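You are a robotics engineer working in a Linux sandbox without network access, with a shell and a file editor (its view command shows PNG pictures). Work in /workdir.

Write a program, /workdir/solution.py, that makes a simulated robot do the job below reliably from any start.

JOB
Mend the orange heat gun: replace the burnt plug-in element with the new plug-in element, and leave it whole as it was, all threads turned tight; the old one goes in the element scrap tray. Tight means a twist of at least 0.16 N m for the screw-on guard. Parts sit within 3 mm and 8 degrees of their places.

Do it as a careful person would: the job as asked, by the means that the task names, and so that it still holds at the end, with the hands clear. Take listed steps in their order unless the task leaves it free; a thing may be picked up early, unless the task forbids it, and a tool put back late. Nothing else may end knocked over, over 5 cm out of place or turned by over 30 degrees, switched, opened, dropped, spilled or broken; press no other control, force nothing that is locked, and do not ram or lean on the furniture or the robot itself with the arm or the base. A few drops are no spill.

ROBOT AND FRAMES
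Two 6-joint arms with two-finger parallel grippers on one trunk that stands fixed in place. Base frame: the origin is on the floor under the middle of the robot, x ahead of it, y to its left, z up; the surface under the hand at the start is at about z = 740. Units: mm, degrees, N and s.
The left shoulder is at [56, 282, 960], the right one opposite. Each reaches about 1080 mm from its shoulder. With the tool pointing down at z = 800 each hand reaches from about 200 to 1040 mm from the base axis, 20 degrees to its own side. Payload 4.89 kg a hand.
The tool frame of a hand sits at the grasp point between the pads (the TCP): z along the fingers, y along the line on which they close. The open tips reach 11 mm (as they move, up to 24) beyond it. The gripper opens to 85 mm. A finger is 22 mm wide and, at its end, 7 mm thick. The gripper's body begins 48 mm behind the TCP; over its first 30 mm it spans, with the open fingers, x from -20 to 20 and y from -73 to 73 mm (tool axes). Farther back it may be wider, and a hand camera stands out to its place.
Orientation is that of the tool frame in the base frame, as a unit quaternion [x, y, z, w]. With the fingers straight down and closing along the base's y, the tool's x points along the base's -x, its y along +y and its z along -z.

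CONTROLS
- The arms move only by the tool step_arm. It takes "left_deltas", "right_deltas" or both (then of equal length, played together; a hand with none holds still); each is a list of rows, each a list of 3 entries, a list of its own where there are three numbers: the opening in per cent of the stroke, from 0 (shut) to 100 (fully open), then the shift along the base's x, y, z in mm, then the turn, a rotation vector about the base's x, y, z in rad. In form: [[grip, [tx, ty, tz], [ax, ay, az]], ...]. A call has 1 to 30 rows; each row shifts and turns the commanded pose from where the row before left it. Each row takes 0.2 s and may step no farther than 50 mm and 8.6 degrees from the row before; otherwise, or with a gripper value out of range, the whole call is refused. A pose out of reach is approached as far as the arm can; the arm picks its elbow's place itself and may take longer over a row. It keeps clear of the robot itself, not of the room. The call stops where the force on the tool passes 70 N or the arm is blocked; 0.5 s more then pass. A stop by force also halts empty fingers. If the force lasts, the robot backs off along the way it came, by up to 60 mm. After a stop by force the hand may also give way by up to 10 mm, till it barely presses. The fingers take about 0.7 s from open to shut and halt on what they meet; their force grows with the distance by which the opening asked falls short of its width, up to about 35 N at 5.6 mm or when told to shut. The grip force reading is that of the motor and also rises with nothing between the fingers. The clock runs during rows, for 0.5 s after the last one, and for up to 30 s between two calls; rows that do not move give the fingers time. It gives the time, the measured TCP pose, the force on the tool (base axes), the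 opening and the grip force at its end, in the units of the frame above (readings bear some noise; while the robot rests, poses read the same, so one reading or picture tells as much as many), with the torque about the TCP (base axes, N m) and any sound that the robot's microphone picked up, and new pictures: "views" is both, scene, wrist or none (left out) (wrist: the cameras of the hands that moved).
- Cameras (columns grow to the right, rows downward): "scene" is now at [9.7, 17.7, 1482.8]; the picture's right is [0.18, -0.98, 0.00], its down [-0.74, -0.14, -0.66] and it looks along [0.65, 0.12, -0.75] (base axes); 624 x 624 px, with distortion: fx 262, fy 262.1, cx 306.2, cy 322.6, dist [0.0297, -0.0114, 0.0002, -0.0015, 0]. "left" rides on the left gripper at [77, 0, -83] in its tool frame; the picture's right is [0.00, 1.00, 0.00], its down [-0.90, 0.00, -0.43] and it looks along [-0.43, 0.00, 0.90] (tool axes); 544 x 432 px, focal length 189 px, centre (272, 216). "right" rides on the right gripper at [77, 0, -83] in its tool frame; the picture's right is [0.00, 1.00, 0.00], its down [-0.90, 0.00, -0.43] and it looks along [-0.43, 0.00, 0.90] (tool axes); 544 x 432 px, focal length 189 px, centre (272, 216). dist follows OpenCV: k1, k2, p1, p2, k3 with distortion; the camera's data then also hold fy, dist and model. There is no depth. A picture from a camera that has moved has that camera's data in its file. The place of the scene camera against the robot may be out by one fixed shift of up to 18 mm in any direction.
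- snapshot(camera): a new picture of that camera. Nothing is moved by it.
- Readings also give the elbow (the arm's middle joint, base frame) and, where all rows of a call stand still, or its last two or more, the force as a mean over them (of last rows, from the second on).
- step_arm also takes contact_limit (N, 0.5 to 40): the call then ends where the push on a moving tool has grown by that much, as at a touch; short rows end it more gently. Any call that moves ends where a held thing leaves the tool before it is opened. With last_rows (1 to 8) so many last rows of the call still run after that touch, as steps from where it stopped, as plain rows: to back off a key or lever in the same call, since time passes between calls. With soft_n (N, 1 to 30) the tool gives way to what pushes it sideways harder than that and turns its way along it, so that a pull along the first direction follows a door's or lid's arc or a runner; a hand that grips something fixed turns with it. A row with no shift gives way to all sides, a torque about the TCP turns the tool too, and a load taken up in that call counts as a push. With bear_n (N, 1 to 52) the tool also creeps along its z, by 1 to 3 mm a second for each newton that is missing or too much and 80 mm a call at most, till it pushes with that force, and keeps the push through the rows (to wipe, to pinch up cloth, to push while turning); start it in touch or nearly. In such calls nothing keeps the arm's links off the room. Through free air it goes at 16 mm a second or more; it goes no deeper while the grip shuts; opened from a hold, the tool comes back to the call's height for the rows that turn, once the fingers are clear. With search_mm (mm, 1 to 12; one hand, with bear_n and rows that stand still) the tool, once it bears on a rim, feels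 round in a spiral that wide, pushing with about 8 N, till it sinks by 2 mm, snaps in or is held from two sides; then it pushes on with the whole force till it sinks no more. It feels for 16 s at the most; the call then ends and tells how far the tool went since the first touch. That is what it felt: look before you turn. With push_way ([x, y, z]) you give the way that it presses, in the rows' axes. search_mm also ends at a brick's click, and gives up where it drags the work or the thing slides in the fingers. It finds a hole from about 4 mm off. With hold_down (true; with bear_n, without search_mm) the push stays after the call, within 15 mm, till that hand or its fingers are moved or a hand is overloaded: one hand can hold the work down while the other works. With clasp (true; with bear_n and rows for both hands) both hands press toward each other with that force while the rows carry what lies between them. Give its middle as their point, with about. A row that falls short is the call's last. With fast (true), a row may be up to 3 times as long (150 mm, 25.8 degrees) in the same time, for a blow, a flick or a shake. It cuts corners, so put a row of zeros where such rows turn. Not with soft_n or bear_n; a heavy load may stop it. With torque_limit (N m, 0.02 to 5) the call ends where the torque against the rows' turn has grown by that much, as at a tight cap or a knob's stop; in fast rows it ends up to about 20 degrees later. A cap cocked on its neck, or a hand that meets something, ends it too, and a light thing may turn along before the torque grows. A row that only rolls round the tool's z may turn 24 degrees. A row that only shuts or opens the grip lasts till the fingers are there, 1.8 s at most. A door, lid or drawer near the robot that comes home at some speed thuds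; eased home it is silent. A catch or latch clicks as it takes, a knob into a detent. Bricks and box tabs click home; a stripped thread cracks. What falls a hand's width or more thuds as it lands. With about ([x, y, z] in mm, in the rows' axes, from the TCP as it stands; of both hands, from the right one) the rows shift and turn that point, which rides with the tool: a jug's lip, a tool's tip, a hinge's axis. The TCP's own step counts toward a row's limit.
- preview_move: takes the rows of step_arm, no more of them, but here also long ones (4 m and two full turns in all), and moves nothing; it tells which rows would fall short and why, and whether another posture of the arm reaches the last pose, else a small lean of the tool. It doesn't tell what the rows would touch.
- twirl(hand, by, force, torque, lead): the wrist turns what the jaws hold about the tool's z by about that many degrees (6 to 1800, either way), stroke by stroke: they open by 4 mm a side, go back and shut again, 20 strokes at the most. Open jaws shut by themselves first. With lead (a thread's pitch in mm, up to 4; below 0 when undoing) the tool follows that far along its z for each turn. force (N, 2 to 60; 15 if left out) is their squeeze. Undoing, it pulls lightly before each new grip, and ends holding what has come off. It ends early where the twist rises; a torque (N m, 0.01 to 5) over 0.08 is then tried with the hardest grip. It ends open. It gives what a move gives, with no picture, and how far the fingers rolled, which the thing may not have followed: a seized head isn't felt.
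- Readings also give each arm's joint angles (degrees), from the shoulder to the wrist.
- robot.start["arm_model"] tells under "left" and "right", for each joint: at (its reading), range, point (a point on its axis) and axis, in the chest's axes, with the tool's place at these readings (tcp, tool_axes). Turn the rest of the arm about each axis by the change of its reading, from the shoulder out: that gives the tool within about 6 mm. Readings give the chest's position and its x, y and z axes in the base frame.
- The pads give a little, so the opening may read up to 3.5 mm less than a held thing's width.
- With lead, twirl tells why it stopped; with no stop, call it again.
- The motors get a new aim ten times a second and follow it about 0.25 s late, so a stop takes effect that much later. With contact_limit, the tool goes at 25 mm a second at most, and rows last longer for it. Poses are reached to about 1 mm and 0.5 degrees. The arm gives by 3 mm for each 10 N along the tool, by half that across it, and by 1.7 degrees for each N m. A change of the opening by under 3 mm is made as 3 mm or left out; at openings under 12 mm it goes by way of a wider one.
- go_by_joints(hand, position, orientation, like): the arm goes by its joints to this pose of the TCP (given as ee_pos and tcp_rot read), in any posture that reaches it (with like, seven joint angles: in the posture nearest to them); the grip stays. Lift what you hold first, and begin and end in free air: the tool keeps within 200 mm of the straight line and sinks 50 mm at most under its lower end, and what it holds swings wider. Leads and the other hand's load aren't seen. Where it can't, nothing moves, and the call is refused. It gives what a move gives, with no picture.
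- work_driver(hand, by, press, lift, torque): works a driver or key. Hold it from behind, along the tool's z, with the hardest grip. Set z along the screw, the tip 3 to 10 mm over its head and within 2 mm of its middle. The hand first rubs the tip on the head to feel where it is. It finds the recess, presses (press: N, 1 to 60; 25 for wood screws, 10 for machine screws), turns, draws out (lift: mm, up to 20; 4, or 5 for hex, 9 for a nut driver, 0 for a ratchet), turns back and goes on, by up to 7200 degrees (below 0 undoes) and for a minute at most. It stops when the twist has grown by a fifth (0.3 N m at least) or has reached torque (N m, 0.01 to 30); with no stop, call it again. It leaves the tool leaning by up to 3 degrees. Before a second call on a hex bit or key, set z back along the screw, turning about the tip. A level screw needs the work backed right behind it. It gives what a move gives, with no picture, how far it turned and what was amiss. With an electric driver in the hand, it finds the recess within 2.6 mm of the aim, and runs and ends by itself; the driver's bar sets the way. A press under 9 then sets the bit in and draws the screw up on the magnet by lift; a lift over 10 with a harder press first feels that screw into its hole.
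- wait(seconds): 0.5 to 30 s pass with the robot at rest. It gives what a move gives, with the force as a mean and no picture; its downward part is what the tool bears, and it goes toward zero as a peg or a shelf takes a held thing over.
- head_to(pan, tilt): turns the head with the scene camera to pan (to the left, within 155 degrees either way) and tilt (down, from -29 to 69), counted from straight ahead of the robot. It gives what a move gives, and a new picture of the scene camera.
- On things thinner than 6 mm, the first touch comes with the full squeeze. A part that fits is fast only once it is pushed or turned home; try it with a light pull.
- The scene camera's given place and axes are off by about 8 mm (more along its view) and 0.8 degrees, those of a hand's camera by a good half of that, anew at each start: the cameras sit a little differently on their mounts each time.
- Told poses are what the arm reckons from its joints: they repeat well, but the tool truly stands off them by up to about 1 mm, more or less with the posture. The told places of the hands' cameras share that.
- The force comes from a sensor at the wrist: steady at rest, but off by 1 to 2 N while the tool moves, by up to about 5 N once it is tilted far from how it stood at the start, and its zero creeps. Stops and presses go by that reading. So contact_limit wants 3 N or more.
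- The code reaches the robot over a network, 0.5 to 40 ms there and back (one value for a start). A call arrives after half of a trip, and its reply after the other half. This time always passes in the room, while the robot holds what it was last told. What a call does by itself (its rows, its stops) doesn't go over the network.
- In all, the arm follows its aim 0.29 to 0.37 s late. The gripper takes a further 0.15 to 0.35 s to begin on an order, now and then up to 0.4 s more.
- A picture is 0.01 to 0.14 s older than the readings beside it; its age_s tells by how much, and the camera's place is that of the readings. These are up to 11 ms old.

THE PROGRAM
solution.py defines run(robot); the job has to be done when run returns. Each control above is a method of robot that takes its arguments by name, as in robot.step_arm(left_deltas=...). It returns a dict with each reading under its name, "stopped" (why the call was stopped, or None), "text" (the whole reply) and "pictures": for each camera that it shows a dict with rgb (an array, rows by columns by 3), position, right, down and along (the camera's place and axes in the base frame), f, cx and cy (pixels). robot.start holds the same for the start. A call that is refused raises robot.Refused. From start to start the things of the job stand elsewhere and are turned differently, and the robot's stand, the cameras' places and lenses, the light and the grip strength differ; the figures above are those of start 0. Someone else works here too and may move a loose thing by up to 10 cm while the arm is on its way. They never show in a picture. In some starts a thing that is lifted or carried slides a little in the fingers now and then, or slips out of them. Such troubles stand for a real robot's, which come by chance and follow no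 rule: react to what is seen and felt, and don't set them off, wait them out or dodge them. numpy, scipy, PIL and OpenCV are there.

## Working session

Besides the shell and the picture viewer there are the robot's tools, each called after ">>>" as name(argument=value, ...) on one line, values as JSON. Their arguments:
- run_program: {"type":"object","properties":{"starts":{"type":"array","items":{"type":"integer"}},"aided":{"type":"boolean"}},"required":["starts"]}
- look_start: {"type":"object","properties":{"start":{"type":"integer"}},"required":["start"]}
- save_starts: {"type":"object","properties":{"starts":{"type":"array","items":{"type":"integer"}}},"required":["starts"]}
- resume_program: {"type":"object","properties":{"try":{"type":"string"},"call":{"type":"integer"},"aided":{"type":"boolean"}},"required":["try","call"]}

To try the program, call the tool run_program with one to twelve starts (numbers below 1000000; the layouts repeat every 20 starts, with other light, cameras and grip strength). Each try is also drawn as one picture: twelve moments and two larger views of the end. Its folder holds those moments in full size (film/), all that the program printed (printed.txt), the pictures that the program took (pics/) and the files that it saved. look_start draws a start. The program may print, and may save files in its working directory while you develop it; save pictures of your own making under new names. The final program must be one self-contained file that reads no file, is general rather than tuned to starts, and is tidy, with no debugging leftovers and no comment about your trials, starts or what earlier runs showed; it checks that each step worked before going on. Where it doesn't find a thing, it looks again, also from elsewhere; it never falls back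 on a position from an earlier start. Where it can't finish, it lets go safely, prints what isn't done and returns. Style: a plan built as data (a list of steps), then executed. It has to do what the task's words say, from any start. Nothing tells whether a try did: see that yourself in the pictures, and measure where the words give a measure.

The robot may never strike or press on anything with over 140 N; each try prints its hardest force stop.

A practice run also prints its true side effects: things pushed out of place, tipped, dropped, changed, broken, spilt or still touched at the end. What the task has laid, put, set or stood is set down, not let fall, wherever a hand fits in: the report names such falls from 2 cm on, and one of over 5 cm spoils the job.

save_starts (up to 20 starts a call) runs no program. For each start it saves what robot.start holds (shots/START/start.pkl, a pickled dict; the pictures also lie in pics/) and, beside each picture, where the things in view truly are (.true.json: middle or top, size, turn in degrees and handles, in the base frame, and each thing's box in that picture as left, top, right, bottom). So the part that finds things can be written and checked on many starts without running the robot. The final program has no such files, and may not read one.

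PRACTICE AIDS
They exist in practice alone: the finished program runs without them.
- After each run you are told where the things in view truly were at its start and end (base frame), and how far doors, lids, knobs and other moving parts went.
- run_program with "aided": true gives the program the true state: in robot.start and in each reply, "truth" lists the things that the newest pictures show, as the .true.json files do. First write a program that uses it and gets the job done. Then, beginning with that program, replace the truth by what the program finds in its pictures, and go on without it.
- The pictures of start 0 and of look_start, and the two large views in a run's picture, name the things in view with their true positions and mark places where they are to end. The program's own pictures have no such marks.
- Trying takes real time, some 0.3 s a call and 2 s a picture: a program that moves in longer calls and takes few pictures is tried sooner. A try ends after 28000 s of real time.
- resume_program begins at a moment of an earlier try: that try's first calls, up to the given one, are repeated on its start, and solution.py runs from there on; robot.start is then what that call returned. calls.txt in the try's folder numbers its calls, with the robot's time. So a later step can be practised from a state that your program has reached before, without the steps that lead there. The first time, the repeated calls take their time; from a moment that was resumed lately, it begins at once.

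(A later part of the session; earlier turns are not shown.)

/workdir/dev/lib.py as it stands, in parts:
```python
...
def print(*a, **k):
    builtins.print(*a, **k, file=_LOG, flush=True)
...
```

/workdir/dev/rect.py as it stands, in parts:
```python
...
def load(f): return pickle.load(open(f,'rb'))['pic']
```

```bash
cd /workdir; sed -n 930,1346p dev/main.py
```

```text
    def check_hold(self, slide=0):
        """Look at the part in the hand; True if it sits as it was gripped. A ring may have slid that far down."""
        self.check_grip()
        view, shape, pose = self.look(), self.hold.part.shape, self.held_pose()
        if shape in (RIM, BORE):
            shifts = np.mgrid[-3:4, -3:4, -slide - 2:4].reshape(3, -1).T
            pose[:3] += shifts[view.scores(shape, pose, shifts).argmax()]
            pose = self.fit_in_hand(view, pose)
            return view.support(shape, pose) > 0.55 and abs(pose[TILT]) < 5
        window = view.patch(self.nearest_edge(), 12, 38)
        likeness = cv2.matchTemplate(window, self.hold.patch, cv2.TM_CCOEFF_NORMED).max(1)
        return likeness.max() > 0.6 and abs(likeness.argmax() - len(likeness) // 2) <= 3

    def release(self, part):
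        hand = self.right
        hand.set_opening(part.width + 22)
        self.hold = None
        hand.move_z(hand.position[Z] + part.height - part.grip + HOVER)

    def carry_to(self, pose, over=0.0):
        """Bring the held part over the pose, clear of what stands that much higher than its foot."""
        position, rotation = self.hand_for(pose)
        position[Z] = min(position[Z] + over + CLEARANCE, self.ceiling)
        self.go(position, rotation)

    def set_down(self, pose):
        """Stand the held part at the pose and see that it stays; False if something is in the way.

        A part that has slid in the fingers meets the surface early, too.
        """
        hand, part = self.right, self.hold.part
        self.carry_to(pose)
        self.check_grip()
        position, rotation = self.hand_for(pose)
        touched = hand.move(position - 12 * UP, rotation, touch=4)
        if not touched or (hand.position[Z] > position[Z] + 18 and self.check_hold()):
            hand.move_z(position[Z] + CLEARANCE)
            self.check_grip()
            return False
        self.release(part)
        self.places[part] = pose
        seen = self.sight(part.shape, pose, 25, range(-12, 13, 3))
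        self.places[part] = seen[1] if seen else self.locate(part)
        return True

    def park(self, part):
        for _ in range(3):
            spot = self.free_spot(part)
            if self.set_down(spot):
                return
            self.room[np.linalg.norm(self.spots - spot[:2], axis=-1) < 80] = 0
        raise Trouble(f'the {part.name} cannot be put down')

    def pick_up(self, part):
        """Grip a part that stands loose, with the hand square to it."""
        for _ in range(6):
            pose = self.locate(part)
            if self.grasp(part, pose, self.grip_heading(part, pose)):
                self.right.move_z(self.right.position[Z] + 40)
                if abs(self.hold.spin) < 20:
                    return
                self.park(part)
        raise Trouble(f'the {part.name} cannot be gripped')

    # ---- fetching what has slipped out

    def find_dropped(self, part):
        """A part that has slipped out is back on the gun, or somewhere on the bench."""
        print(f'The {part.name} has slipped out of the fingers.')
        near = self.right.position
        self.hold = None
        self.right.set_opening(STROKE)
        if distance(near, self.axis) > 60 or not self.is_on_gun(part):
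            self.places[part] = self.retrieve(part, near)

    def is_on_gun(self, part):
        """The guard is known to be there by its hiding the sleeve."""
        self.hover(self.axis, self.ceiling)
        if part is GUARD:
            return self.look().search(SLEEVE, self.on_gun(SLEEVE_TOP), 4)[0] < 0
        guesses = (self.on_gun(part.seat + part.height + raised) for raised in (0, 8, 16))
        return any(self.sight(part.shape, guess, 12, range(-88, 89, 4)) for guess in guesses)

    def retrieve(self, part, near):
        """The pose of a part that has gone astray near a point; if it has fallen over, it is stood up first."""
        print(f'Looking for the {part.name} on the bench.')
        self.places.pop(part, None)
        for _ in range(6):
            self.right.opening = STROKE
            standing = np.array([*near[:2], self.bench + part.height, self.heading, 0.0])
            pose = self.seek(part.shape, standing, 150, self.taken(part))
            if pose is not None:
                return pose
            upturned = part.foot and self.seek(part.foot, standing, 150, self.taken(part))
            with suppress(Dropped):
                if upturned is None:
                    self.stand_up(part, self.find_lying(part, near))
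                else:
                    self.lay_down(part, upturned)
            near = self.right.position
        raise Trouble(f'the {part.name} cannot be stood up')

    def find_lying(self, part, near):
        """Search the bench from high up, and check each find from straight above."""
        middle, mistaken = self.gun_frame(-130, -150, 0), self.taken(part)
        for station in (near[:2] + (0, 70), *(middle[:2] + [(-40, 50), (-60, 250), (0, -180), (170, 0)])):
            if self.hover(station, self.ceiling):
                view = self.look()
                for _ in range(3):
                    score, pose = view.search(part.side.shape, np.array([*middle, 0, 0]), 430,
                                              range(0, 360, 20), 7, mistaken)
                    if score < 0.52:
                        break
                    seen = self.look_down_on(part, pose)
                    if seen is not None:
                        return seen
                    mistaken.append(pose)
        raise Trouble(f'the {part.name} is not to be seen')

    def look_down_on(self, part, guess):
        """The pose of a part that lies near the guess, or None."""
        under_camera = turn('z', self.heading)[:2, 0] * 77
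        for side in ((0, 0), (-70, 0), (-30, -90)):
            if self.hover(guess[:2] - under_camera + side, self.bench + 190):
                score, pose = self.look().search_colours(part.side.shape, guess, 60, range(0, 360, 8), 2.5)
                return pose if score > 0.8 else None
        return None

    def take_fallen(self, part, place, height, headings, lean=0.0):
        """Grip a fallen part across its axis and lift it; gives the one of the headings that had most room."""
        hand, opening = self.right, part.width + 26
        middle = np.array([*place[:2], self.bench + height])
        heading = max(headings, key=lambda way: (suits_wrist(way), self.clearance(middle, tool(way, lean), opening)))
        rotation = tool(heading, lean)
        target = middle + rotation @ [0, -self.jaw_offset, max(LOWEST - height, 0) / rotation[Z, 2]]
        hand.opening = opening
        self.go(target + 70 * UP, rotation)
        if hand.move(target, touch=5):
            hand.move_z(hand.position[Z] + 6)
        hand.set_opening(0)
        held = -4 < hand.width - part.width < 13
        if not held:
            hand.set_opening(opening)
        hand.move_z(self.bench + 150)
        if not held or hand.width < part.width - 8:
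            raise Dropped(f'the {part.name} is not in the hand')
        return heading

    def leave_on_bench(self):
        """Lower what is held till it touches, and let go of it."""
        hand = self.right
        hand.move_z(self.bench, touch=4)
        hand.set_opening(STROKE)
        hand.move_z(hand.position[Z] + 110)

    def swing_onto(self, spot, lean):
        """Swing what is held by leaning the hand to the right, and leave it on the spot."""
        hand = self.right
        hand.move([*spot[:2], self.bench + 150], tool(90, -lean))
        self.leave_on_bench()
        hand.move(hand.aim, tool(90))

    def lay_down(self, part, pose):
        """Tip a part that stands on its head onto its side."""
        spot = self.free_spot(part, lane=200)
        self.take_fallen(part, pose, part.height - 10, range(120, 300, 30))
        self.go(np.array([*spot[:2], self.bench + 150]), tool(90))
        self.swing_onto(spot, 60)

    def stand_up(self, part, pose):
        """Lay the part out with its top to the right, grip it from that side and swing it upright."""
        spot, lying = self.free_spot(part, lane=200), part.side
        heading = self.take_fallen(part, pose, lying.rest, pose[HEADING] + [0, 180])
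        self.go(np.array([*spot[:2], self.bench + 150]), tool(heading - pose[HEADING] - 90))
        self.leave_on_bench()
        pose = self.look_down_on(part, spot)
        if pose is not None:
            self.take_fallen(part, pose, lying.rest, [pose[HEADING]], 38)
            self.swing_onto(spot, min(lying.tilt - 38, 60))

    # ---- taking apart

    def remove(self, part, take_off, put_away):
        """Take the part off the gun and put it away; fetch it again if it slips out."""
        for _ in range(5):
            try:
                if part in self.places:
                    self.pick_up(part)
                else:
                    take_off(self, part)
                put_away(self, part)
                return
            except Dropped:
                self.find_dropped(part)
        raise Trouble(f'the {part.name} keeps slipping out of the fingers')

    def grip_on_gun(self, part):
        for _ in range(3):
            pose = self.measure_built_in(part)
            if self.grasp(part, pose, pose[HEADING]):
                return
        raise Trouble(f'the {part.name} cannot be gripped')

    def pull_off(self, part):
        """Pull a push fit apart, the left hand pressing down as hard as the right one pulls."""
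        left, right = self.left, self.right
        if not self.hold:
            self.grip_on_gun(part)
        unloaded, pressed = right.force()[Z], 3.0
        left.play([left.row(-pressed * UP)])
        try:
            for _ in range(20):
                press = 2.0 if pressed < 14 and unloaded - right.reading('wrist_force')[Z] > 0.9 * pressed else 0.0
                pressed += press
                right.play([right.row(2.5 * UP), right.row()],
                           left_deltas=left.count([left.row(-press * UP), left.row()]))
                if right.position[Z] > self.bench + part.below + part.grip + 2:
                    return
            raise Trouble(f'the {part.name} does not come off')
        finally:
            left.play([left.row(pressed * UP)])

    def draw_up(self, part):
        """Lift the held part clear of what it sits on; False if it is caught."""
        return not self.right.move_z(self.bench + part.below + part.grip + 5, touch=18)

    def lift_off(self, part):
        self.grip_on_gun(part)
        if not self.draw_up(part):
            raise Trouble(f'the {part.name} does not come off')

    def centre_on_guard(self, rise):
        """Put the open hand round the guard, square to it, at whatever roll it has."""
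        hand = self.right
        hand.opening = GUARD.width + 16
        hand.settle([*self.axis, self.bench + GUARD.seat + GUARD.grip + 1 + rise], tool(self.hand_heading()))

    def undo_thread(self):
        """Turn the guard off its thread and let it rest there, turned as it was."""
        hand, turned = self.right, 0.0
        for _ in range(6):
            self.centre_on_guard(0)
            why, rolled = hand.twirl(by=-405, force=30, lead=-GUARD_PITCH)
            turned += rolled
            if 'come off' in why:
                hand.roll(np.clip(turned - 360 * GUARD_TURNS, 0, 120))
                hand.move([*self.axis, self.bench + GUARD.seat + GUARD.grip], touch=4)
            if why:
                return

    def unscrew(self, part):
        """Undo the guard, unless it is loose already, and lift it off with the hand's working lean."""
        hand = self.right
        self.measure_built_in(TUBE)
        target = np.array([*self.axis, self.bench + part.seat + part.grip + 1])
        hand.move(target + 28 * UP, tool(self.heading))
        if hand.move(target, touch=5):
            raise Trouble('the hand does not get round the guard')
        resting = self.on_gun(part.seat + part.height + GUARD_PITCH * GUARD_TURNS - 1)
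        rotation = tool(self.heading, self.lean)
        for _ in range(3):
            if not self.guard_loose:
                self.undo_thread()
            self.guard_loose = True
            hand.set_opening(part.width + 16)
            hand.settle(self.grip_point(part, resting, rotation) - UP, rotation)
            if self.close_on(part, resting) and self.draw_up(part):
                return
            hand.set_opening(part.width + 16)
            self.hold, self.guard_loose = None, False
        raise Trouble('the guard does not come off its thread')

    def scrap(self, part):
        """Stand the part in the middle of the tray, and see that it is in there."""
        for _ in range(4):
            self.find_tray(self.tray, 150)
            if self.set_down(np.array([*self.tray[:2], self.bench + TRAY_FLOOR + part.height, self.heading, 0.0])):
                self.find_tray(self.tray, 150)
                if distance(self.places[part], self.tray) < 36:
                    return
                self.pick_up(part)
        raise Trouble(f'the {part.name} does not get into the tray')

    # ---- building up

    def fit_part(self, part, base, fasten, take_off):
        """Fetch the part, lower it onto the shape that tops the gun and fasten it.

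        If it does not go on or does not sit right, it is put down and gripped afresh.
        Where the look at it in the hand keeps raising doubts, touch decides.
        """
        for attempt in range(10):
            if part not in self.places:
                self.remove(part, take_off, Job.park)
            seat = self.measure_on_gun(base, part.below, f'seat of the {part.name}')
            seat[Z], seat[HEADING] = self.bench + part.seat + part.height, self.heading
            try:
                self.pick_up(part)
                self.right.clicked = False
                self.carry_to(seat, part.below - part.seat)
                if not ((self.check_hold(part.play) or attempt >= 3) and self.lower_onto(part, seat)):
                    print(f'Putting the {part.name} down to grip it afresh.')
                    self.park(part)
                elif fasten(self, part):
                    return
            except Dropped:
                self.find_dropped(part)
        raise Trouble(f'the {part.name} does not go onto its seat')

    def lower_onto(self, part, seat):
        """True once the part is down on its seat; a firmer push tells rubbing from a miss."""
        hand = self.right
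        hand.move_z(self.bench + part.below + part.grip + 7, touch=4)
        for aside in ((0, 0), (0, 1.3), (0, -1.3), (1.3, 0), (-1.3, 0)):
            position, rotation = self.hand_for(seat + [*aside, 0, 0, 0])
            hand.settle([*position[:2], hand.aim[Z]], rotation)
            for push in (4, 10):
                hand.move(position - 4 * UP, rotation, touch=push)
                if hand.position[Z] < position[Z] + part.play:
                    return True
            hand.move_z(hand.position[Z] + 5)
        return False

    def leave_seated(self, part):
        """Let go of the part; True if it is then seen to sit in its place."""
        self.release(part)
        pose = self.measure_built_in(part)
        square = part.shape.round or abs(fold(pose[HEADING] - self.heading, 180)) < 5
        return square and abs(pose[Z] - self.bench - part.seat - part.height) < 2.2

    def push_home(self, part):
        hand = self.right
        for _ in range(18):
            last = hand.clicked or hand.reading('wrist_force')[Z] > 48
            hand.play([hand.row(-2 * UP), hand.row()])
            if last:
                break
        hand.play([hand.row((hand.position - hand.aim - 1) * UP), hand.row()])
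        return hand.clicked and self.leave_seated(part)

    def screw_tight(self, part):
        """Turn the guard till the twist is reached; True if that is at the end of its thread."""
        hand = self.right
        hand.set_opening(part.width + 16)
        self.hold, self.guard_loose = None, False
        turned, tight = 0.0, False
        while not tight and turned < 360 * (GUARD_TURNS + 3):
            self.centre_on_guard(2)
            why, rolled = hand.twirl(by=405, force=20, lead=GUARD_PITCH, torque=GUARD_TORQUE)
            turned, tight = turned + max(rolled, 45), 'torque asked' in why
        hand.set_opening(part.width + 24)
        hand.move_z(self.bench + TUBE.seat + TUBE.height + 18)
        hand.move(hand.aim, tool(self.heading, self.lean))
        return tight and turned > 360 * (GUARD_TURNS - 0.6)

    def check_gun(self):
        pose = self.measure_built_in(NOZZLE)
        if abs(pose[Z] - self.bench - NOZZLE.seat - NOZZLE.height) > 2.5:
            raise Trouble('the gun does not stand as it did')

    def withdraw(self):
        if self.axis is not None:
            aside = self.gun_frame(-150, -200, self.ceiling + 40 - self.bench)
            self.right.travel(aside, tool(self.heading), self.ceiling)

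    def lower_load(self):
        """Put down what the right hand holds: on a free spot, or else where the hand is."""
        hand = self.right
        with suppress(Trouble):
            if self.hold:
                self.park(self.hold.part)
        if hand.opening == 0 and hand.width > 20:
            hand.move(hand.position + 20 * UP, tool(self.hand_heading()))
            hand.move_z(self.bench + LOWEST - 10, touch=4)
        hand.set_opening(STROKE)

    def give_up(self):
        """Put down what is held and take both hands away, as far as that can be done."""
        for action in (self.lower_load, self.withdraw, self.let_go_of_gun):
            try:
                action()
            except (Trouble, self.robot.Refused) as trouble:
                print(f'While letting go: {trouble}')


PLAN = [
    ('find the gun', Job.find_gun),
    ('find the new element', Job.find_new_element),
    ('calibrate the hand camera', Job.calibrate_camera),
    ('measure the gun', Job.measure_gun),
    ('find the tray and room for the parts', Job.survey_bench),
    ('hold the gun', Job.hold_gun),
    ('pull the nozzle off', Job.remove, NOZZLE, Job.pull_off, Job.park),
    ('unscrew the guard', Job.remove, GUARD, Job.unscrew, Job.park),
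    ('lift the tube and its sleeve off', Job.remove, TUBE, Job.lift_off, Job.park),
    ('pull the burnt element out and scrap it', Job.remove, BURNT, Job.pull_off, Job.scrap),
    ('plug the new element in', Job.fit_part, NEW, SOCKET, Job.push_home, Job.pull_off),
    ('put the tube and its sleeve back', Job.fit_part, TUBE, CAP, Job.leave_seated, Job.lift_off),
    ('screw the guard on tight', Job.fit_part, GUARD, RIM, Job.screw_tight, Job.unscrew),
    ('push the nozzle on', Job.fit_part, NOZZLE, RIM, Job.push_home, Job.pull_off),
    ('let go of the gun', Job.let_go_of_gun),
    ('check the gun', Job.check_gun),
    ('take the hands away', Job.withdraw),
]


def run(robot):
    job = Job(robot)
    for index, (words, action, *arguments) in enumerate(PLAN):
        try:
            action(job, *arguments)
        except (Trouble, robot.Refused) as trouble:
            print(f'Could not {words}: {trouble}.')
            job.give_up()
            print('Not done: ' + '; '.join(step[0] for step in PLAN[index:]) + '.')
            return
    print('The heat gun is mended.')
```

```bash
cd /workdir; for s in 90; do cat runs/047_start$s/printed.txt; wc -l runs/047_start$s/calls.txt; tail -75 runs/047_start$s/calls.txt | cut -c1-230; ls runs/047_start$s runs/047_start$s/pics | tail -40; done
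```

```text
Could not unscrew the guard: the guard cannot be put down.
Not done: unscrew the guard; lift the tube and its sleeve off; pull the burnt element out and scrap it; plug the new element in; put the tube and its sleeve back; screw the guard on tight; push the nozzle on; let go of the gun; check the gun; take the hands away.
151 runs/047_start90/calls.txt
77 93.9 s step_arm
78 93.9 s preview_move
79 97.0 s step_arm
80 98.2 s step_arm
81 98.2 s snapshot
82 100.7 s step_arm
83 100.7 s snapshot
84 103.2 s step_arm
85 104.4 s step_arm
86 106.2 s step_arm
87 107.8 s step_arm
88 152.3 s twirl
89 153.3 s step_arm
90 201.2 s twirl
91 202.3 s step_arm
92 203.3 s step_arm
93 204.3 s step_arm
94 228.0 s twirl
95 229.6 s step_arm
96 230.6 s step_arm
97 232.2 s step_arm
98 233.2 s step_arm
99 235.4 s step_arm
100 240.4 s step_arm
101 240.5 s preview_move
102 241.7 s step_arm
103 241.7 s preview_move
104 244.2 s step_arm
105 246.4 s step_arm
106 249.9 s step_arm
107 251.3 s step_arm
108 251.4 s preview_move
109 253.6 s step_arm
110 253.6 s preview_move
111 255.0 s step_arm
112 257.3 s step_arm
113 260.8 s step_arm
114 262.2 s step_arm
115 262.2 s preview_move
116 264.5 s step_arm
117 264.5 s preview_move
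118 265.9 s step_arm
119 268.1 s step_arm
120 271.7 s step_arm
121 273.1 s step_arm
122 273.1 s preview_move
123 275.4 s step_arm
124 275.4 s preview_move
125 276.8 s step_arm
126 279.0 s step_arm
127 282.5 s step_arm
128 284.0 s step_arm
129 284.0 s preview_move
130 286.2 s step_arm
131 286.3 s preview_move
132 287.7 s step_arm
133 289.9 s step_arm
134 293.4 s step_arm
135 294.9 s step_arm
136 294.9 s preview_move
137 297.1 s step_arm
138 297.2 s preview_move
139 300.4 s step_arm
140 302.6 s step_arm
141 306.1 s step_arm
142 307.6 s step_arm
143 308.6 s step_arm
144 313.7 s step_arm
145 315.3 s step_arm
146 315.4 s preview_move
147 318.0 s step_arm
148 318.0 s preview_move
149 320.2 s step_arm
150 321.9 s step_arm
151 323.7 s step_arm
000_right.json
000_right.png
000_scene.json
000_scene.png
004_right.json
004_right.png
007_right.json
007_right.png
010_right.json
010_right.png
012_right.json
012_right.png
015_right.json
015_right.png
017_right.json
017_right.png
019_right.json
019_right.png
022_right.json
022_right.png
036_right.json
036_right.png
039_right.json
039_right.png
044_right.json
044_right.png
055_right.json
055_right.png
057_right.json
057_right.png
061_right.json
061_right.png
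066_right.json
066_right.png
090_right.json
090_right.png
097_right.json
097_right.png
100_right.json
100_right.png
```

View /workdir/runs/047_start90/film.png

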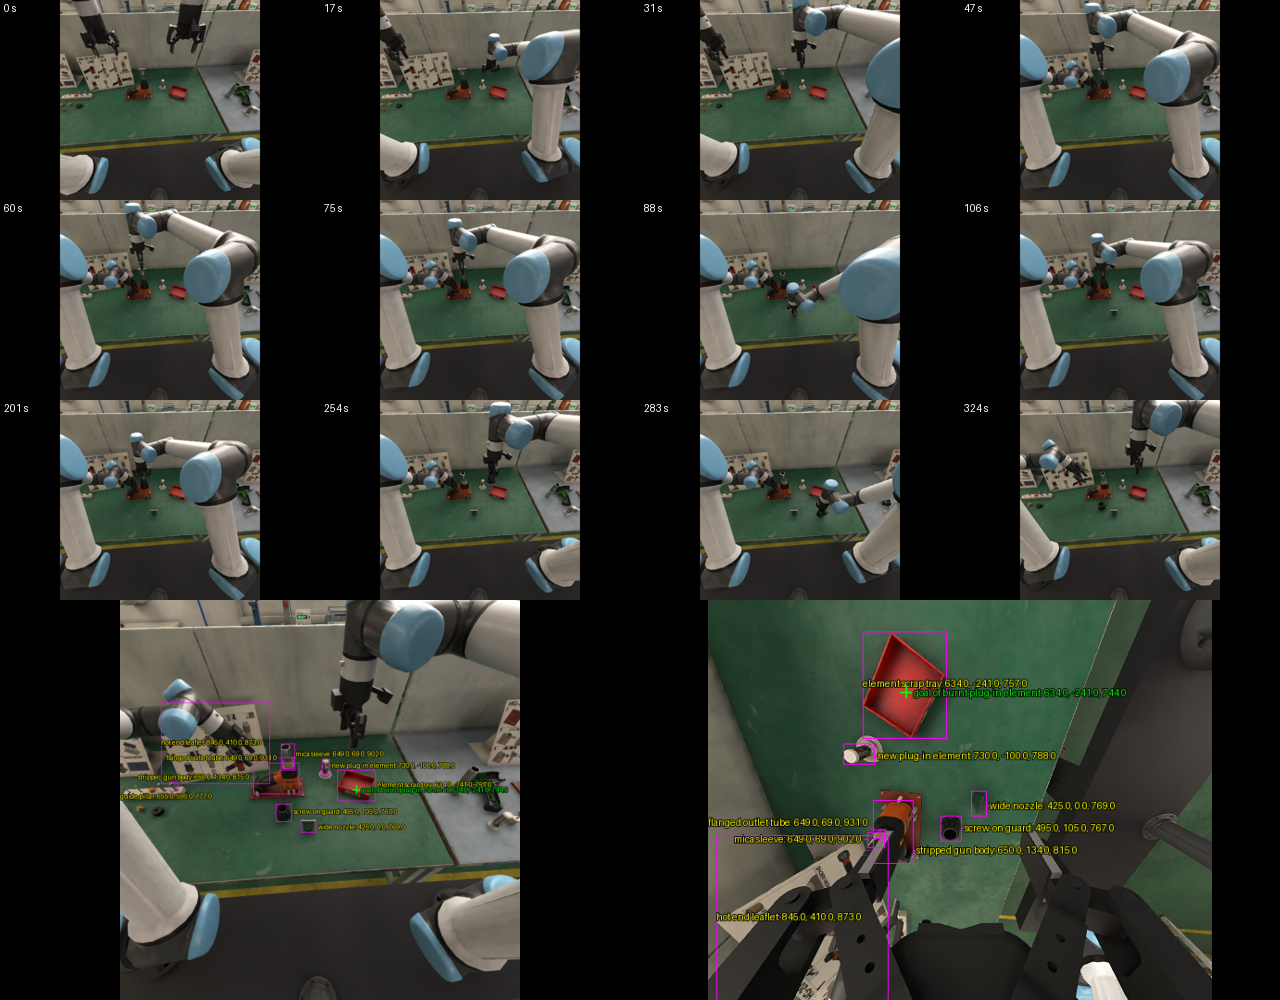

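```bash
cd /workdir; ls runs/047_start90/film; cat dev/mk.sh; cat dev/mkx.sh; ls dev; cat dev/dbg*.py 2>/dev/null | head -120
```

```text
00_0s.png
01_17s.png
02_31s.png
03_47s.png
04_60s.png
05_75s.png
06_88s.png
07_106s.png
08_201s.png
09_254s.png
10_283s.png
11_324s.png
#!/bin/bash
# usage: mk.sh [steps] [extra python]
cd /workdir; { cat dev/main.py; echo "_STEPS = ${1:-99}"; echo -e "$2"; cat dev/wrap.py; } > solution.py; python3 -c "
import ast;ast.parse(open('/workdir/solution.py').read())"
#!/bin/bash
cd /workdir; { cat dev/main.py; echo "_STEPS = 99"; cat dev/$1; cat dev/wrap.py; } > solution.py; python3 -c "
import ast;ast.parse(open('/workdir/solution.py').read())"
a1.py
a1lib.py
callof.py
calold.py
col.py
data.py
dims.py
e1.py
e10.py
e2.py
e3.py
e4.py
e5.py
e6.py
e7.py
e8.py
e9.py
ed.py
kin.py
lib.py
main.py
main_v1.py
main_v10.py
main_v11.py
main_v2.py
main_v3.py
main_v4.py
main_v5.py
main_v6.py
main_v7.py
main_v8.py
main_v9.py
mk.sh
mkx.sh
mont.py
mounts.pkl
p1.py
p2.py
p3.py
p4.py
p5.py
p6.py
patches.py
rect.py
replay.py
rough.py
shapes_t.py
slide.py
summ.py
t1.py
t10.py
t11.py
t12.py
t13.py
t14.py
t15.py
t16.py
t17.py
t18.py
t19.py
t2.py
t20.py
t3.py
t4.py
t5.py
t6.py
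t7.py
t8.py
t9.py
vis.py
wrap.py
x_drop.py
x_fall.py
x_lean.py
x_prev.py
x_slide.py
x_up.py
```

```bash
cd /workdir; cat dev/wrap.py; cat dev/summ.py; cat dev/ed.py; cat dev/replay.py; cat dev/mont.py; python3 dev/mont.py pics/f90.png 2 3 250,80,450,330 runs/047_start90/film/08_201s.png runs/047_start90/film/09_254s.png runs/047_start90/film/10_283s.png runs/047_start90/film/11_324s.png
```

```text
# ======== development wrapper (logging only) ========
SHAPES = {'slot': SLOT, 'rim': RIM, 'bore': BORE, 'cap': CAP, 'socket': SOCKET, 'nfoot': NOZZLE_FOOT, 'gfoot': GUARD_FOOT, **{'side_' + p.name[:3]: p.side.shape for p in (NOZZLE, GUARD, TUBE, BURNT, NEW)}}
import builtins as _b, pickle as _pk, time as _t, traceback as _tb
np.set_printoptions(suppress=True, linewidth=250, precision=2)
_LOG = open('log.txt', 'a'); _TR = {}; _N = [0]
def _log(*a): _b.print(*a, file=_LOG, flush=True)
def _truth(n):
    key = {'outlet tube': 'tube', 'burnt element': 'burnt', 'new element': 'new p'}.get(n, n)
    o = [o for k, o in _TR.items() if key in k]
    return ' '.join(f"T[{key} {o['centre']} top {o['foot_top_z'][1]} yaw {o['yaw']} tilt {o['tilt']}]" for o in o[:1]).replace('.0', '')
class _Spy:
    def __init__(s, robot): s._r = robot; s.start = robot.start; s.Refused = robot.Refused; s.seen(robot.start)
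    def seen(s, r):
        for o in r.get('truth') or []:
            if 'centre' in o: _TR[o['name']] = o
        r.pop('truth', None)
    def __getattr__(s, name):
        def f(**k):
            r = getattr(s._r, name)(**k); _N[0] += 1; tr = r.get('truth'); s.seen(r)
            h = 'left' if 'left_deltas' in k and 'right_deltas' not in k else 'right'
            if name == 'snapshot':
                pic = dict(r['pictures'][k['camera']]); fn = 'v%03d' % _N[0]
                cv2.imwrite(fn + '.png', pic.pop('rgb')[:, :, ::-1]); _pk.dump(dict(pic=pic, p=_JOB[0].right.position, R=_JOB[0].right.rotation, truth=tr, mount=_JOB[0].mount), open(fn + '.pkl', 'wb'))
                _log(f'  #{_N[0]} snapshot'); return r
            if name == 'preview_move' and 'short by' not in r['text']: return r
            if name == 'preview_move': _log(f'  #{_N[0]} preview', r['text'][:300].replace('\n', '|')); return r
            x = ' | '.join(l for l in r['text'].split('\n') if not l.startswith(('clock', 'left_', 'right_', 'chest', 'head ', 'right joints', 'left joints')))
            x = x.replace("the force on the tool changed by as much as was asked; the commanded pose now lies on the row's line, as far along as the tool got", 'TOUCH')
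            R = Rotation.from_quat(r[h + '_tcp_rot']).as_matrix()
            hd = np.degrees(np.arctan2(R[1, 0], R[0, 0])); both = f" L={r['left_ee_pos']} {r['left_wrist_force']}" if 'left_deltas' in k and 'right_deltas' in k else ''
            e = ''
            if name == 'step_arm' and h == 'right' and not r['stopped']:
                arm = _JOB[0].right; a, A = arm.aim, arm.attitude
                for _, sh, sp in k['right_deltas']: a = a + sh; A = Rotation.from_rotvec(sp).as_matrix() @ A
                e = f" e={(np.array(r['right_ee_pos']) - a).round(1).tolist()}{np.degrees(spin_between(A, R)).round(1).tolist()}"
            _log(f"  #{_N[0]} [{r['clock']:.0f}] {h[0]} {name[:5]}{'*' if 'contact_limit' in k else ''} p={r[h + '_ee_pos']} h={hd:.1f} z={np.degrees(R[:2, 2]).round(1).tolist()} j7={r[h + '_joint angles'][-1]} f={r[h + '_wrist_force']} w={r[h + '_width']}{e}{both}".replace(', ', ' '), '## ' + x[:400] if x else '')
            return r
        return f
def _show(v):
    if isinstance(v, Part): return v.name
    if isinstance(v, Shape): return [k for k, s in {**SHAPES, 'gun': GUN, 'spare': SPARE, 'tray': TRAY}.items() if s is v][0]
    if isinstance(v, View): return 'view'
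    if isinstance(v, tuple) and v and isinstance(v[0], View): return _show(v[1])
    if isinstance(v, (tuple, list)): return '(' + ' '.join(map(_show, v)) + ')'
    if isinstance(v, (float, np.floating)): return f'{v:.2f}'
    return ' '.join(str(v).split())
def _trace(cls, name, before=False):
    f = getattr(cls, name)
    def g(s, *a, **k):
        if before: _log(f'> {name}', *map(_show, a))
        r = f(s, *a, **k)
        t = [_truth(x.name) for x in a if isinstance(x, Part)] + [_truth(x) for x in a if isinstance(x, str)]
        if name in ('check_hold', 'fit_in_hand') and s.hold: t = [_truth(s.hold.part.name), 'expected', _show(s.held_pose())]
        if name == 'sight' and r: t = ['support %.2f' % r[0].support(a[0], r[1])]
        if name == 'fit_in_hand': t += ['support %.2f' % a[0].support(s.hold.part.shape, r)]
        _log(f'< {name}', *map(_show, a[:1]), '->', _show(r), *t)
        return r
    setattr(cls, name, g)
for _n in ('sight', 'measure_on_gun', 'check_hold', 'fit_in_hand', 'locate', 'grip_heading', 'free_spot', 'leave_seated', 'look_down_on', 'is_on_gun'): _trace(Job, _n)
for _n in ('seek', 'grasp', 'set_down', 'lower_onto', 'pick_up', 'find_dropped', 'retrieve', 'find_lying', 'take_fallen', 'lay_down', 'stand_up'): _trace(Job, _n, True)
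_trace(View, 'search_colours')
_fm = fit_mount
def fit_mount(s, c):
    r = _fm(s, c); _log('< mount', r[0], r[1], [round(v.support(CAP, r[1]), 2) for v, _ in s]); return r
_JOB = []; _init = Job.__init__
def _i(s, robot): _init(s, robot); _JOB.append(s)
Job.__init__ = _i
def _step(words, f):
    def g(job, *a):
        _log('=====', words); return f(job, *a)
    return g
PLAN = [(w, _step(w, f), *a) for w, f, *a in PLAN][:_STEPS]
_run = run
def run(robot):
    try: _run(_Spy(robot))
    except Exception: _log(_tb.format_exc()); raise
    _log('FINAL', *[_truth(n) for n in ('nozzle', 'guard', 'tube', 'sleeve', 'new p', 'burnt', 'body')], 'lean', _JOB[0].lean, 'jaw', np.array(_JOB[0].jaw_offsets))
import sys,re,glob,collections
for run in sorted(glob.glob('/workdir/runs/%s_*'%sys.argv[1]),key=lambda r:int(r.split('start')[-1])):
    try: L=open(run+'/log.txt').read().split('\n')
    except: print(run,open(run+'/printed.txt').read()[:300]); continue
    ev=[];step=''
    for l in L:
        if l.startswith('====='): step=' '.join(l.split()[1:4])
        for key,lab in (('< check_hold -> False','slid'),('> seek','seek'),('> find_dropped','DROP'),('-> None$','none'),('< grasp.*-> False','nograsp'),('< lower_onto.*-> False','nolower'),('< leave_seated.*-> False','noseat'),('out of reach','REACH'),('Traceback','TRACE'),('thud','thud'),('force on the tool passed|blocked','FORCE')):
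            if re.search(key,l) and (lab!='none' or l.startswith('< sight')): ev.append((step,lab))
    c=collections.Counter(ev); last=[l for l in L if re.match(r'\s+#\d+ \[',l)][-1].split()[:2]
    print(run.split('/')[-1],last,open(run+'/printed.txt').read().strip().split('\n')[0][:130]); print('    ',', '.join(f'{s}:{k}x{n}' for (s,k),n in c.items()))
    if len(sys.argv)>2: print('    ',[l for l in L if l.startswith('FINAL')][0][6:].replace('T[','[').replace(' tilt 0',''))
class Ed:
    def __init__(s,p='/workdir/dev/main.py'): s.p=p; s.s=open(p).read()
    def between(s,a,b): i=s.s.index(a); return s.s[i:s.s.index(b,i)]
    def rep(s,old,new):
        assert s.s.count(old)==1,(s.s.count(old),old[:80]); s.s=s.s.replace(old,new)
    def block(s,a,b,new): s.rep(s.between(a,b),new)
    def save(s): open(s.p,'w').write(s.s)
import re,glob,sys,pickle,cv2,numpy as np,importlib
sys.path.insert(0,'/workdir/dev'); import main as M
np.set_printoptions(suppress=True,precision=2,linewidth=200)
def view(run,n):
    m=pickle.load(open(f'{run}/v{n:03d}.pkl','rb')); m['pic']['rgb']=cv2.imread(f'{run}/v{n:03d}.png')[:,:,::-1].copy()
    return M.View(m['pic'],m['mount']),m
def sights(run,shape):
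    last=None;step='';out=[]
    for l in open(f'{run}/log.txt'):
        if l.startswith('====='): step=l[6:].strip()
        k=re.match(r'\s+#(\d+) snap',l)
        if k: n=int(k[1])
        k=re.match(r'< sight (\w+) -> (None|\[.*?\])',l)
        if k and k[1]==shape:
            if k[2]!='None': last=np.array(k[2][1:-1].split(),float)
            if last is not None: out.append((step,n,last.copy(),k[2]!='None'))
    return out
import sys,cv2,numpy as np
# usage: mont.py out cols scale [crop x0,y0,x1,y1|-] files...
out,cols,sc,crop=sys.argv[1],int(sys.argv[2]),float(sys.argv[3]),sys.argv[4]
ims=[]
for f in sys.argv[5:]:
    im=cv2.imread(f)
    if crop!='-':
        x0,y0,x1,y1=map(int,crop.split(',')); im=im[y0:y1,x0:x1]
    im=cv2.resize(im,None,fx=sc,fy=sc,interpolation=cv2.INTER_CUBIC if sc>=1 else cv2.INTER_AREA)
    lab=f.replace('runs/','').replace('.png','').replace('/pics','').replace('/files','')
    cv2.putText(im,lab[-34:],(3,14),0,0.45,(0,255,255),1)
    ims.append(im)
h=max(i.shape[0] for i in ims); w=max(i.shape[1] for i in ims)
ims=[cv2.copyMakeBorder(i,0,h-i.shape[0],0,w-i.shape[1],0) for i in ims]
while len(ims)%cols: ims.append(np.zeros_like(ims[0]))
cv2.imwrite(out,np.vstack([np.hstack(ims[i:i+cols]) for i in range(0,len(ims),cols)]))
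```

View /workdir/pics/f90.png

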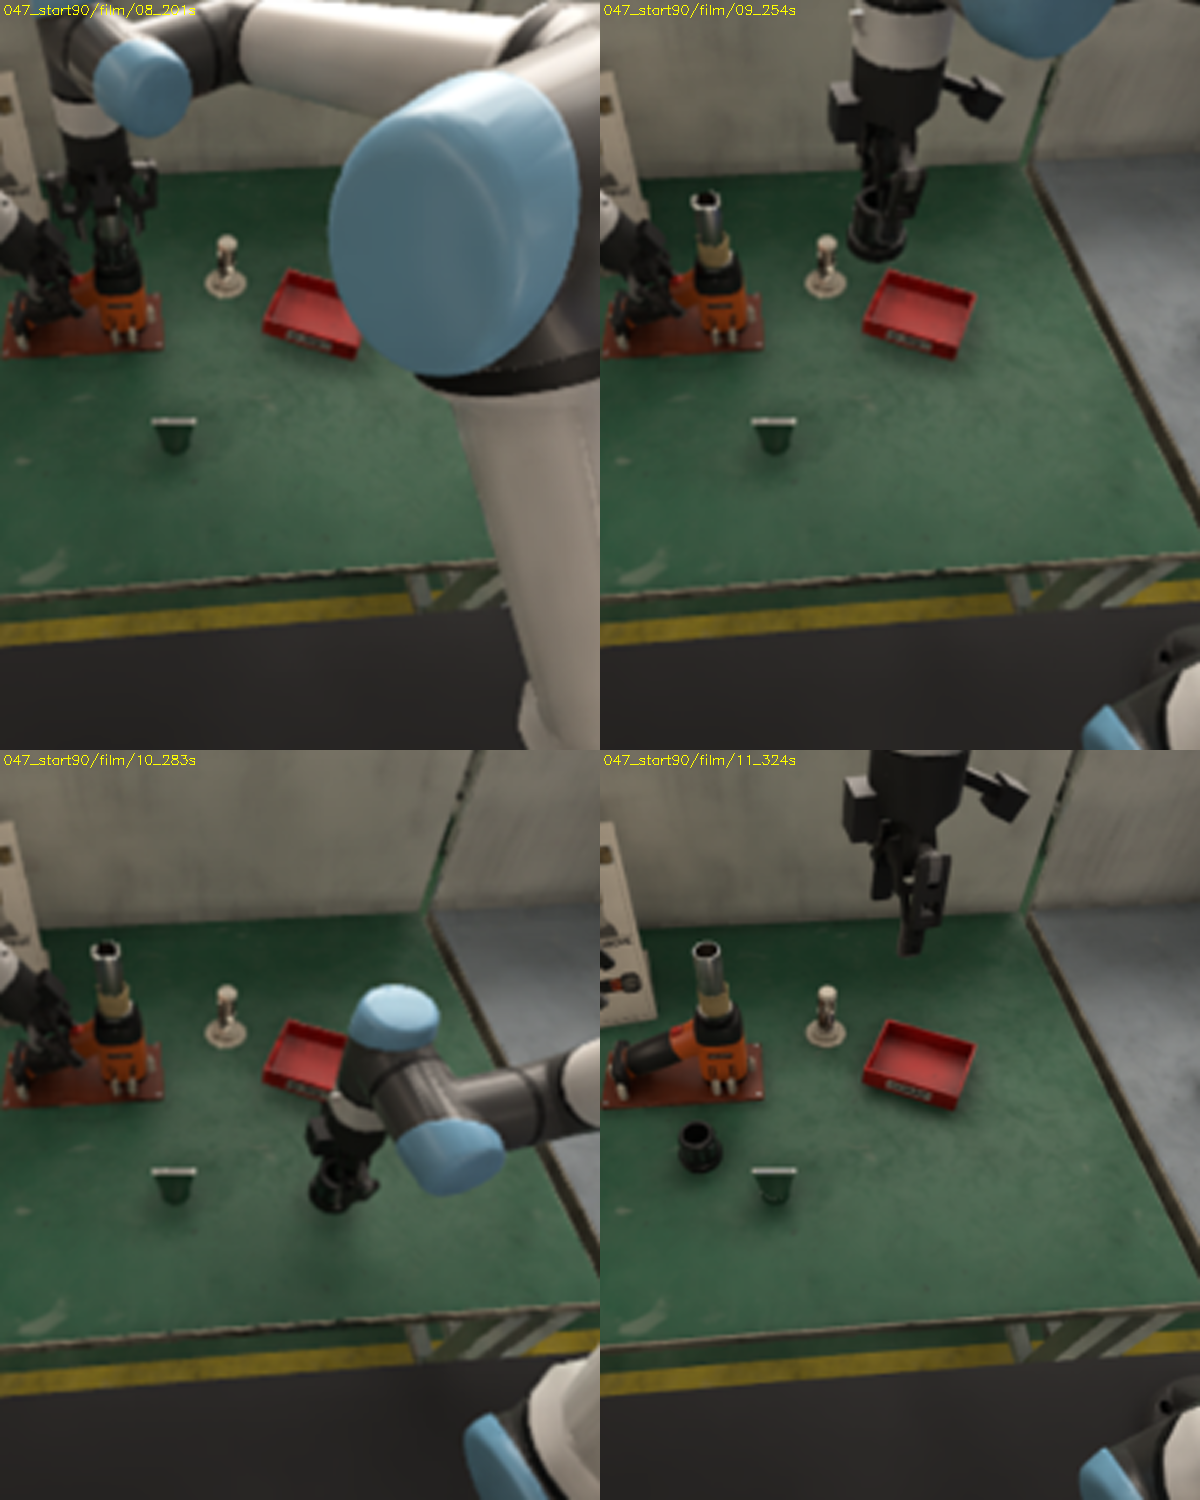

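```bash
cd /workdir; python3 - <<'E'
import json,glob
for f in sorted(glob.glob('runs/047_start90/pics/*_right.json'))[-6:]:
    d=json.load(open(f)); print(f[-14:], d.get('position'))
E
sed -n 60,77p runs/047_start90/calls.txt; head -5 runs/047_start90/calls.txt
```

```text
057_right.json [638.6, 145.2, 1141.3]
061_right.json [657.6, -8.3, 1130.0]
066_right.json [658.0, -7.4, 1069.9]
090_right.json [435.0, -77.4, 917.6]
097_right.json [657.2, -7.3, 1101.2]
100_right.json [638.2, 145.4, 1101.4]
60 72.1 s step_arm
61 73.1 s step_arm
62 74.1 s step_arm
63 75.1 s step_arm
64 77.0 s step_arm
65 78.0 s step_arm
66 78.9 s step_arm
67 78.9 s preview_move
68 80.3 s step_arm
69 80.4 s preview_move
70 82.6 s step_arm
71 85.0 s step_arm
72 88.4 s step_arm
73 89.9 s step_arm
74 91.3 s step_arm
75 91.3 s snapshot
76 91.4 s preview_move
77 93.9 s step_arm
1 3.6 s step_arm
2 5.9 s step_arm
3 5.9 s snapshot
4 9.2 s step_arm
5 10.5 s step_arm
```

```bash
cd /workdir; cat > solution.py <<'E'
import numpy as np, cv2
def show(tag, r):
    t=[(o['name'][:14],o['centre'],o['foot_top_z'],o['tilt']) for o in r.get('truth') or [] if 'centre' in o and any(k in o['name'] for k in ('guard','tube','sleeve'))]
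    print(tag, r['right_ee_pos'], r['right_width'], r['right_wrist_force'], r.get('stopped'), r.get('fingers rolled'), t)
def run(robot):
    show('start', robot.start)
    print(robot.start['text'][-600:])
    show('snap', robot.snapshot(camera='right'))
    show('snap', robot.snapshot(camera='scene'))
E
```

```text
(no output)
```

>>> resume_program(try="047_start90", call=94, aided=true)

```text
start 90: the program crashed; ended at 228 s after 1 calls; force stops 0; side effects: rg body is still touched; rg guard is still touched; picture: runs/048_start90/film.png
truly, at the start (base frame, mm): flanged outlet tube middle [650.0, 70.0, 931.0], turned -90.0 degrees; new plug-in element middle [730.0, -100.0, 788.0], turned -90.0 degrees; screw-on guard middle [650.0, 70.0, 899.0], turned -90.0 degrees; wide nozzle middle [650.0, 70.0, 991.0], turned -90.0 degrees; element scrap tray top [634.0, -241.0, 744.0], turned -117.0 degrees; stripped gun body middle [650.0, 135.0, 815.0], turned -90.0 degrees
truly, at the end (base frame, mm): flanged outlet tube middle [649.0, 70.0, 931.0], turned -90.0 degrees; new plug-in element middle [730.0, -100.0, 788.0], turned -90.0 degrees; screw-on guard middle [650.0, 70.0, 911.0], turned -11.0 degrees; wide nozzle middle [425.0, 0.0, 769.0], turned -94.0 degrees; burnt plug-in element middle [650.0, 70.0, 917.0], turned -90.0 degrees; element scrap tray top [634.0, -241.0, 744.0], turned -117.0 degrees; stripped gun body middle [650.0, 135.0, 815.0], turned -90.0 degrees; hot end leaflet middle [845.0, 410.0, 873.0], turned -80.0 degrees; element scrap tray middle [634.0, -241.0, 757.0], turned -117.0 degrees
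start [649.2, 69.7, 943.3] 51.5 [0.3, -0.2, -0.4] it has come off its thread and is still held -350.0 [('flanged outlet', [649.0, 70.0, 931.0], [882.0, 980.0], 0), ('screw-on guard', [650.0, 70.0, 911.0], [883.0, 939.0], 0)]
nt angles: [2.4, 33.6, 0.0, 104.7, 139.6, 59.8, -87.4]
left_elbow: [294.9, 403.0, 1314.0]
right_ee_pos: [649.2, 69.7, 943.3]
right_tcp_rot: [1.0, -0.029, -0.001, -0.002]
right_wrist_force: [0.3, -0.2, -0.4]
right_torque: [0.01, 0.03, -0.01]
right_width: 51.5
right_grip_force: 55.2
right_joint angles: [29.6, 40.3, 0.0, 64.3, 104.6, 89.8, -147.1]
right_elbow: [295.8, -278.0, 1284.0]
chest position: [-0.0, -0.0, 960.0]
chest axes: [[1.0, 0.0, 0.0], [0.0, 1.0, 0.0], [0.0, 0.0, 1.0]]
head pan, tilt: [-3.7, 53.6]
fingers rolled: -350.0
strokes: 3
stopped: it has come off its thread and is still held
Traceback (most recent call last):
  File "solution.py", line 8, in run
    show('snap', robot.snapshot(camera='right'))
    ~~~~^^^^^^^^^^^^^^^^^^^^^^^^^^^^^^^^^^^^^^^^
  File "solution.py", line 4, in show
    print(tag, r['right_ee_pos'], r['right_width'], r['right_wrist_force'], r.get('stopped'), r.get('fingers rolled'), t)
               ~^^^^^^^^^^^^^^^^
KeyError: 'right_ee_pos'
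```

```bash
cd /workdir; cat > solution.py <<'E'
import numpy as np, cv2
def run(robot):
    r=robot.start
    print(r['right_ee_pos'], r['right_width'], r['right_wrist_force'], r.get('stopped'))
    for cam in ('right','scene'):
        r=robot.snapshot(camera=cam)
        print([(o['name'][:14],o['centre'],o['foot_top_z'],o['tilt']) for o in r.get('truth') or [] if 'centre' in o and any(k in o['name'] for k in ('guard','tube','sleeve'))])
E
```

```text
(no output)
```

>>> resume_program(try="047_start90", call=96, aided=true)

```text
start 90: the program ran to its end; ended at 231 s after 2 calls; force stops 0; side effects: rg body is still touched; rg guard is still touched; picture: runs/049_start90/film.png
truly, at the start (base frame, mm): flanged outlet tube middle [650.0, 70.0, 931.0], turned -90.0 degrees; new plug-in element middle [730.0, -100.0, 788.0], turned -90.0 degrees; screw-on guard middle [650.0, 70.0, 899.0], turned -90.0 degrees; wide nozzle middle [650.0, 70.0, 991.0], turned -90.0 degrees; element scrap tray top [634.0, -241.0, 744.0], turned -117.0 degrees; stripped gun body middle [650.0, 135.0, 815.0], turned -90.0 degrees
truly, at the end (base frame, mm): flanged outlet tube middle [649.0, 69.0, 931.0], turned -90.0 degrees; new plug-in element middle [730.0, -100.0, 788.0], turned -90.0 degrees; screw-on guard middle [649.0, 69.0, 906.0], turned -92.0 degrees; wide nozzle middle [425.0, 0.0, 769.0], turned -94.0 degrees; burnt plug-in element middle [649.0, 69.0, 917.0], turned -90.0 degrees; element scrap tray top [634.0, -241.0, 744.0], turned -117.0 degrees; stripped gun body middle [650.0, 135.0, 815.0], turned -90.0 degrees; hot end leaflet middle [845.0, 410.0, 873.0], turned -80.0 degrees; element scrap tray middle [634.0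, -241.0, 757.0], turned -117.0 degrees
[649.0, 69.8, 938.3] 51.1 [1.6, 0.2, 0.6] stopped in row 1 (right hand): the force on the tool changed by as much as was asked; the commanded pose now lies on the row's line, as far along as the tool got
[('flanged outlet', [649.0, 69.0, 931.0], [882.0, 980.0], 0), ('screw-on guard', [649.0, 69.0, 906.0], [878.0, 933.0], 0)]
[('flanged outlet', [649.0, 69.0, 931.0], [882.0, 980.0], 0), ('screw-on guard', [649.0, 69.0, 906.0], [878.0, 933.0], 0)]
```

>>> resume_program(try="047_start90", call=98, aided=true)

```text
start 90: the program ran to its end; ended at 234 s after 2 calls; force stops 0; side effects: rg body is still touched; picture: runs/050_start90/film.png
truly, at the start (base frame, mm): flanged outlet tube middle [650.0, 70.0, 931.0], turned -90.0 degrees; new plug-in element middle [730.0, -100.0, 788.0], turned -90.0 degrees; screw-on guard middle [650.0, 70.0, 899.0], turned -90.0 degrees; wide nozzle middle [650.0, 70.0, 991.0], turned -90.0 degrees; element scrap tray top [634.0, -241.0, 744.0], turned -117.0 degrees; stripped gun body middle [650.0, 135.0, 815.0], turned -90.0 degrees
truly, at the end (base frame, mm): flanged outlet tube middle [650.0, 70.0, 931.0], turned -90.0 degrees; new plug-in element middle [730.0, -100.0, 788.0], turned -90.0 degrees; screw-on guard middle [650.0, 70.0, 906.0], turned -92.0 degrees; wide nozzle middle [425.0, 0.0, 769.0], turned -94.0 degrees; burnt plug-in element middle [650.0, 70.0, 917.0], turned -90.0 degrees; element scrap tray top [634.0, -241.0, 744.0], turned -117.0 degrees; stripped gun body middle [650.0, 135.0, 815.0], turned -90.0 degrees; hot end leaflet middle [845.0, 410.0, 873.0], turned -80.0 degrees; element scrap tray middle [634.0, -241.0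, 757.0], turned -117.0 degrees
[650.0, 69.7, 942.5] 68.4 [0.3, -0.2, -0.1] None
[('flanged outlet', [650.0, 70.0, 931.0], [882.0, 980.0], 0), ('screw-on guard', [650.0, 70.0, 906.0], [878.0, 933.0], 0)]
[('flanged outlet', [650.0, 70.0, 931.0], [882.0, 980.0], 0), ('screw-on guard', [650.0, 70.0, 906.0], [878.0, 933.0], 0)]
```

>>> resume_program(try="047_start90", call=100, aided=true)

```text
start 90: the program ran to its end; ended at 241 s after 2 calls; force stops 0; side effects: rg body is still touched; rg guard is still touched; picture: runs/051_start90/film.png
truly, at the start (base frame, mm): flanged outlet tube middle [650.0, 70.0, 931.0], turned -90.0 degrees; new plug-in element middle [730.0, -100.0, 788.0], turned -90.0 degrees; screw-on guard middle [650.0, 70.0, 899.0], turned -90.0 degrees; wide nozzle middle [650.0, 70.0, 991.0], turned -90.0 degrees; element scrap tray top [634.0, -241.0, 744.0], turned -117.0 degrees; stripped gun body middle [650.0, 135.0, 815.0], turned -90.0 degrees
truly, at the end (base frame, mm): flanged outlet tube middle [650.0, 70.0, 931.0], turned -90.0 degrees; mica sleeve middle [650.0, 70.0, 902.0], turned -90.0 degrees; new plug-in element middle [730.0, -100.0, 788.0], turned -90.0 degrees; screw-on guard middle [649.0, 70.0, 1014.0], turned -92.0 degrees; wide nozzle middle [425.0, 0.0, 769.0], turned -94.0 degrees; element scrap tray top [634.0, -241.0, 744.0], turned -117.0 degrees; stripped gun body middle [650.0, 135.0, 815.0], turned -90.0 degrees; hot end leaflet middle [845.0, 410.0, 873.0], turned -80.0 degrees; element scrap tray middle [634.0, -241.0, 757.0], turned -117.0 degrees
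[649.3, 70.1, 1051.7] 51.1 [0.0, -0.4, -0.6] None
[('flanged outlet', [650.0, 70.0, 931.0], [882.0, 980.0], 0), ('mica sleeve', [650.0, 70.0, 903.0], [885.0, 920.0], 0), ('screw-on guard', [649.0, 70.0, 1014.0], [987.0, 1042.0], 0)]
[('flanged outlet', [650.0, 70.0, 931.0], [882.0, 980.0], 0), ('mica sleeve', [650.0, 70.0, 903.0], [885.0, 920.0], 0), ('screw-on guard', [649.0, 70.0, 1014.0], [987.0, 1042.0], 0)]
```

>>> resume_program(try="047_start90", call=105, aided=true)

```text
start 90: the program ran to its end; ended at 247 s after 2 calls; force stops 0; side effects: rg body is still touched; rg guard is still touched; picture: runs/052_start90/film.png
truly, at the start (base frame, mm): flanged outlet tube middle [650.0, 70.0, 931.0], turned -90.0 degrees; new plug-in element middle [730.0, -100.0, 788.0], turned -90.0 degrees; screw-on guard middle [650.0, 70.0, 899.0], turned -90.0 degrees; wide nozzle middle [650.0, 70.0, 991.0], turned -90.0 degrees; element scrap tray top [634.0, -241.0, 744.0], turned -117.0 degrees; stripped gun body middle [650.0, 135.0, 815.0], turned -90.0 degrees
truly, at the end (base frame, mm): flanged outlet tube middle [650.0, 70.0, 931.0], turned -90.0 degrees; mica sleeve middle [650.0, 70.0, 903.0], turned -90.0 degrees; new plug-in element middle [730.0, -100.0, 788.0], turned -90.0 degrees; screw-on guard middle [491.0, -120.0, 828.0], turned -92.0 degrees; wide nozzle middle [425.0, 0.0, 769.0], turned -94.0 degrees; element scrap tray top [634.0, -241.0, 744.0], turned -117.0 degrees; stripped gun body middle [650.0, 135.0, 815.0], turned -90.0 degrees; element scrap tray middle [634.0, -241.0, 757.0], turned -117.0 degrees; hot end leaflet middle [845.0, 410.0, 873.0], turned -80.0 degrees
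[490.6, -119.8, 865.2] 51.1 [0.0, -0.4, -0.2] None
[('flanged outlet', [650.0, 70.0, 931.0], [882.0, 980.0], 0), ('screw-on guard', [491.0, -120.0, 828.0], [800.0, 855.0], 0)]
[('flanged outlet', [650.0, 70.0, 931.0], [882.0, 980.0], 0), ('mica sleeve', [650.0, 70.0, 903.0], [885.0, 920.0], 0), ('screw-on guard', [491.0, -120.0, 828.0], [800.0, 855.0], 0)]
```

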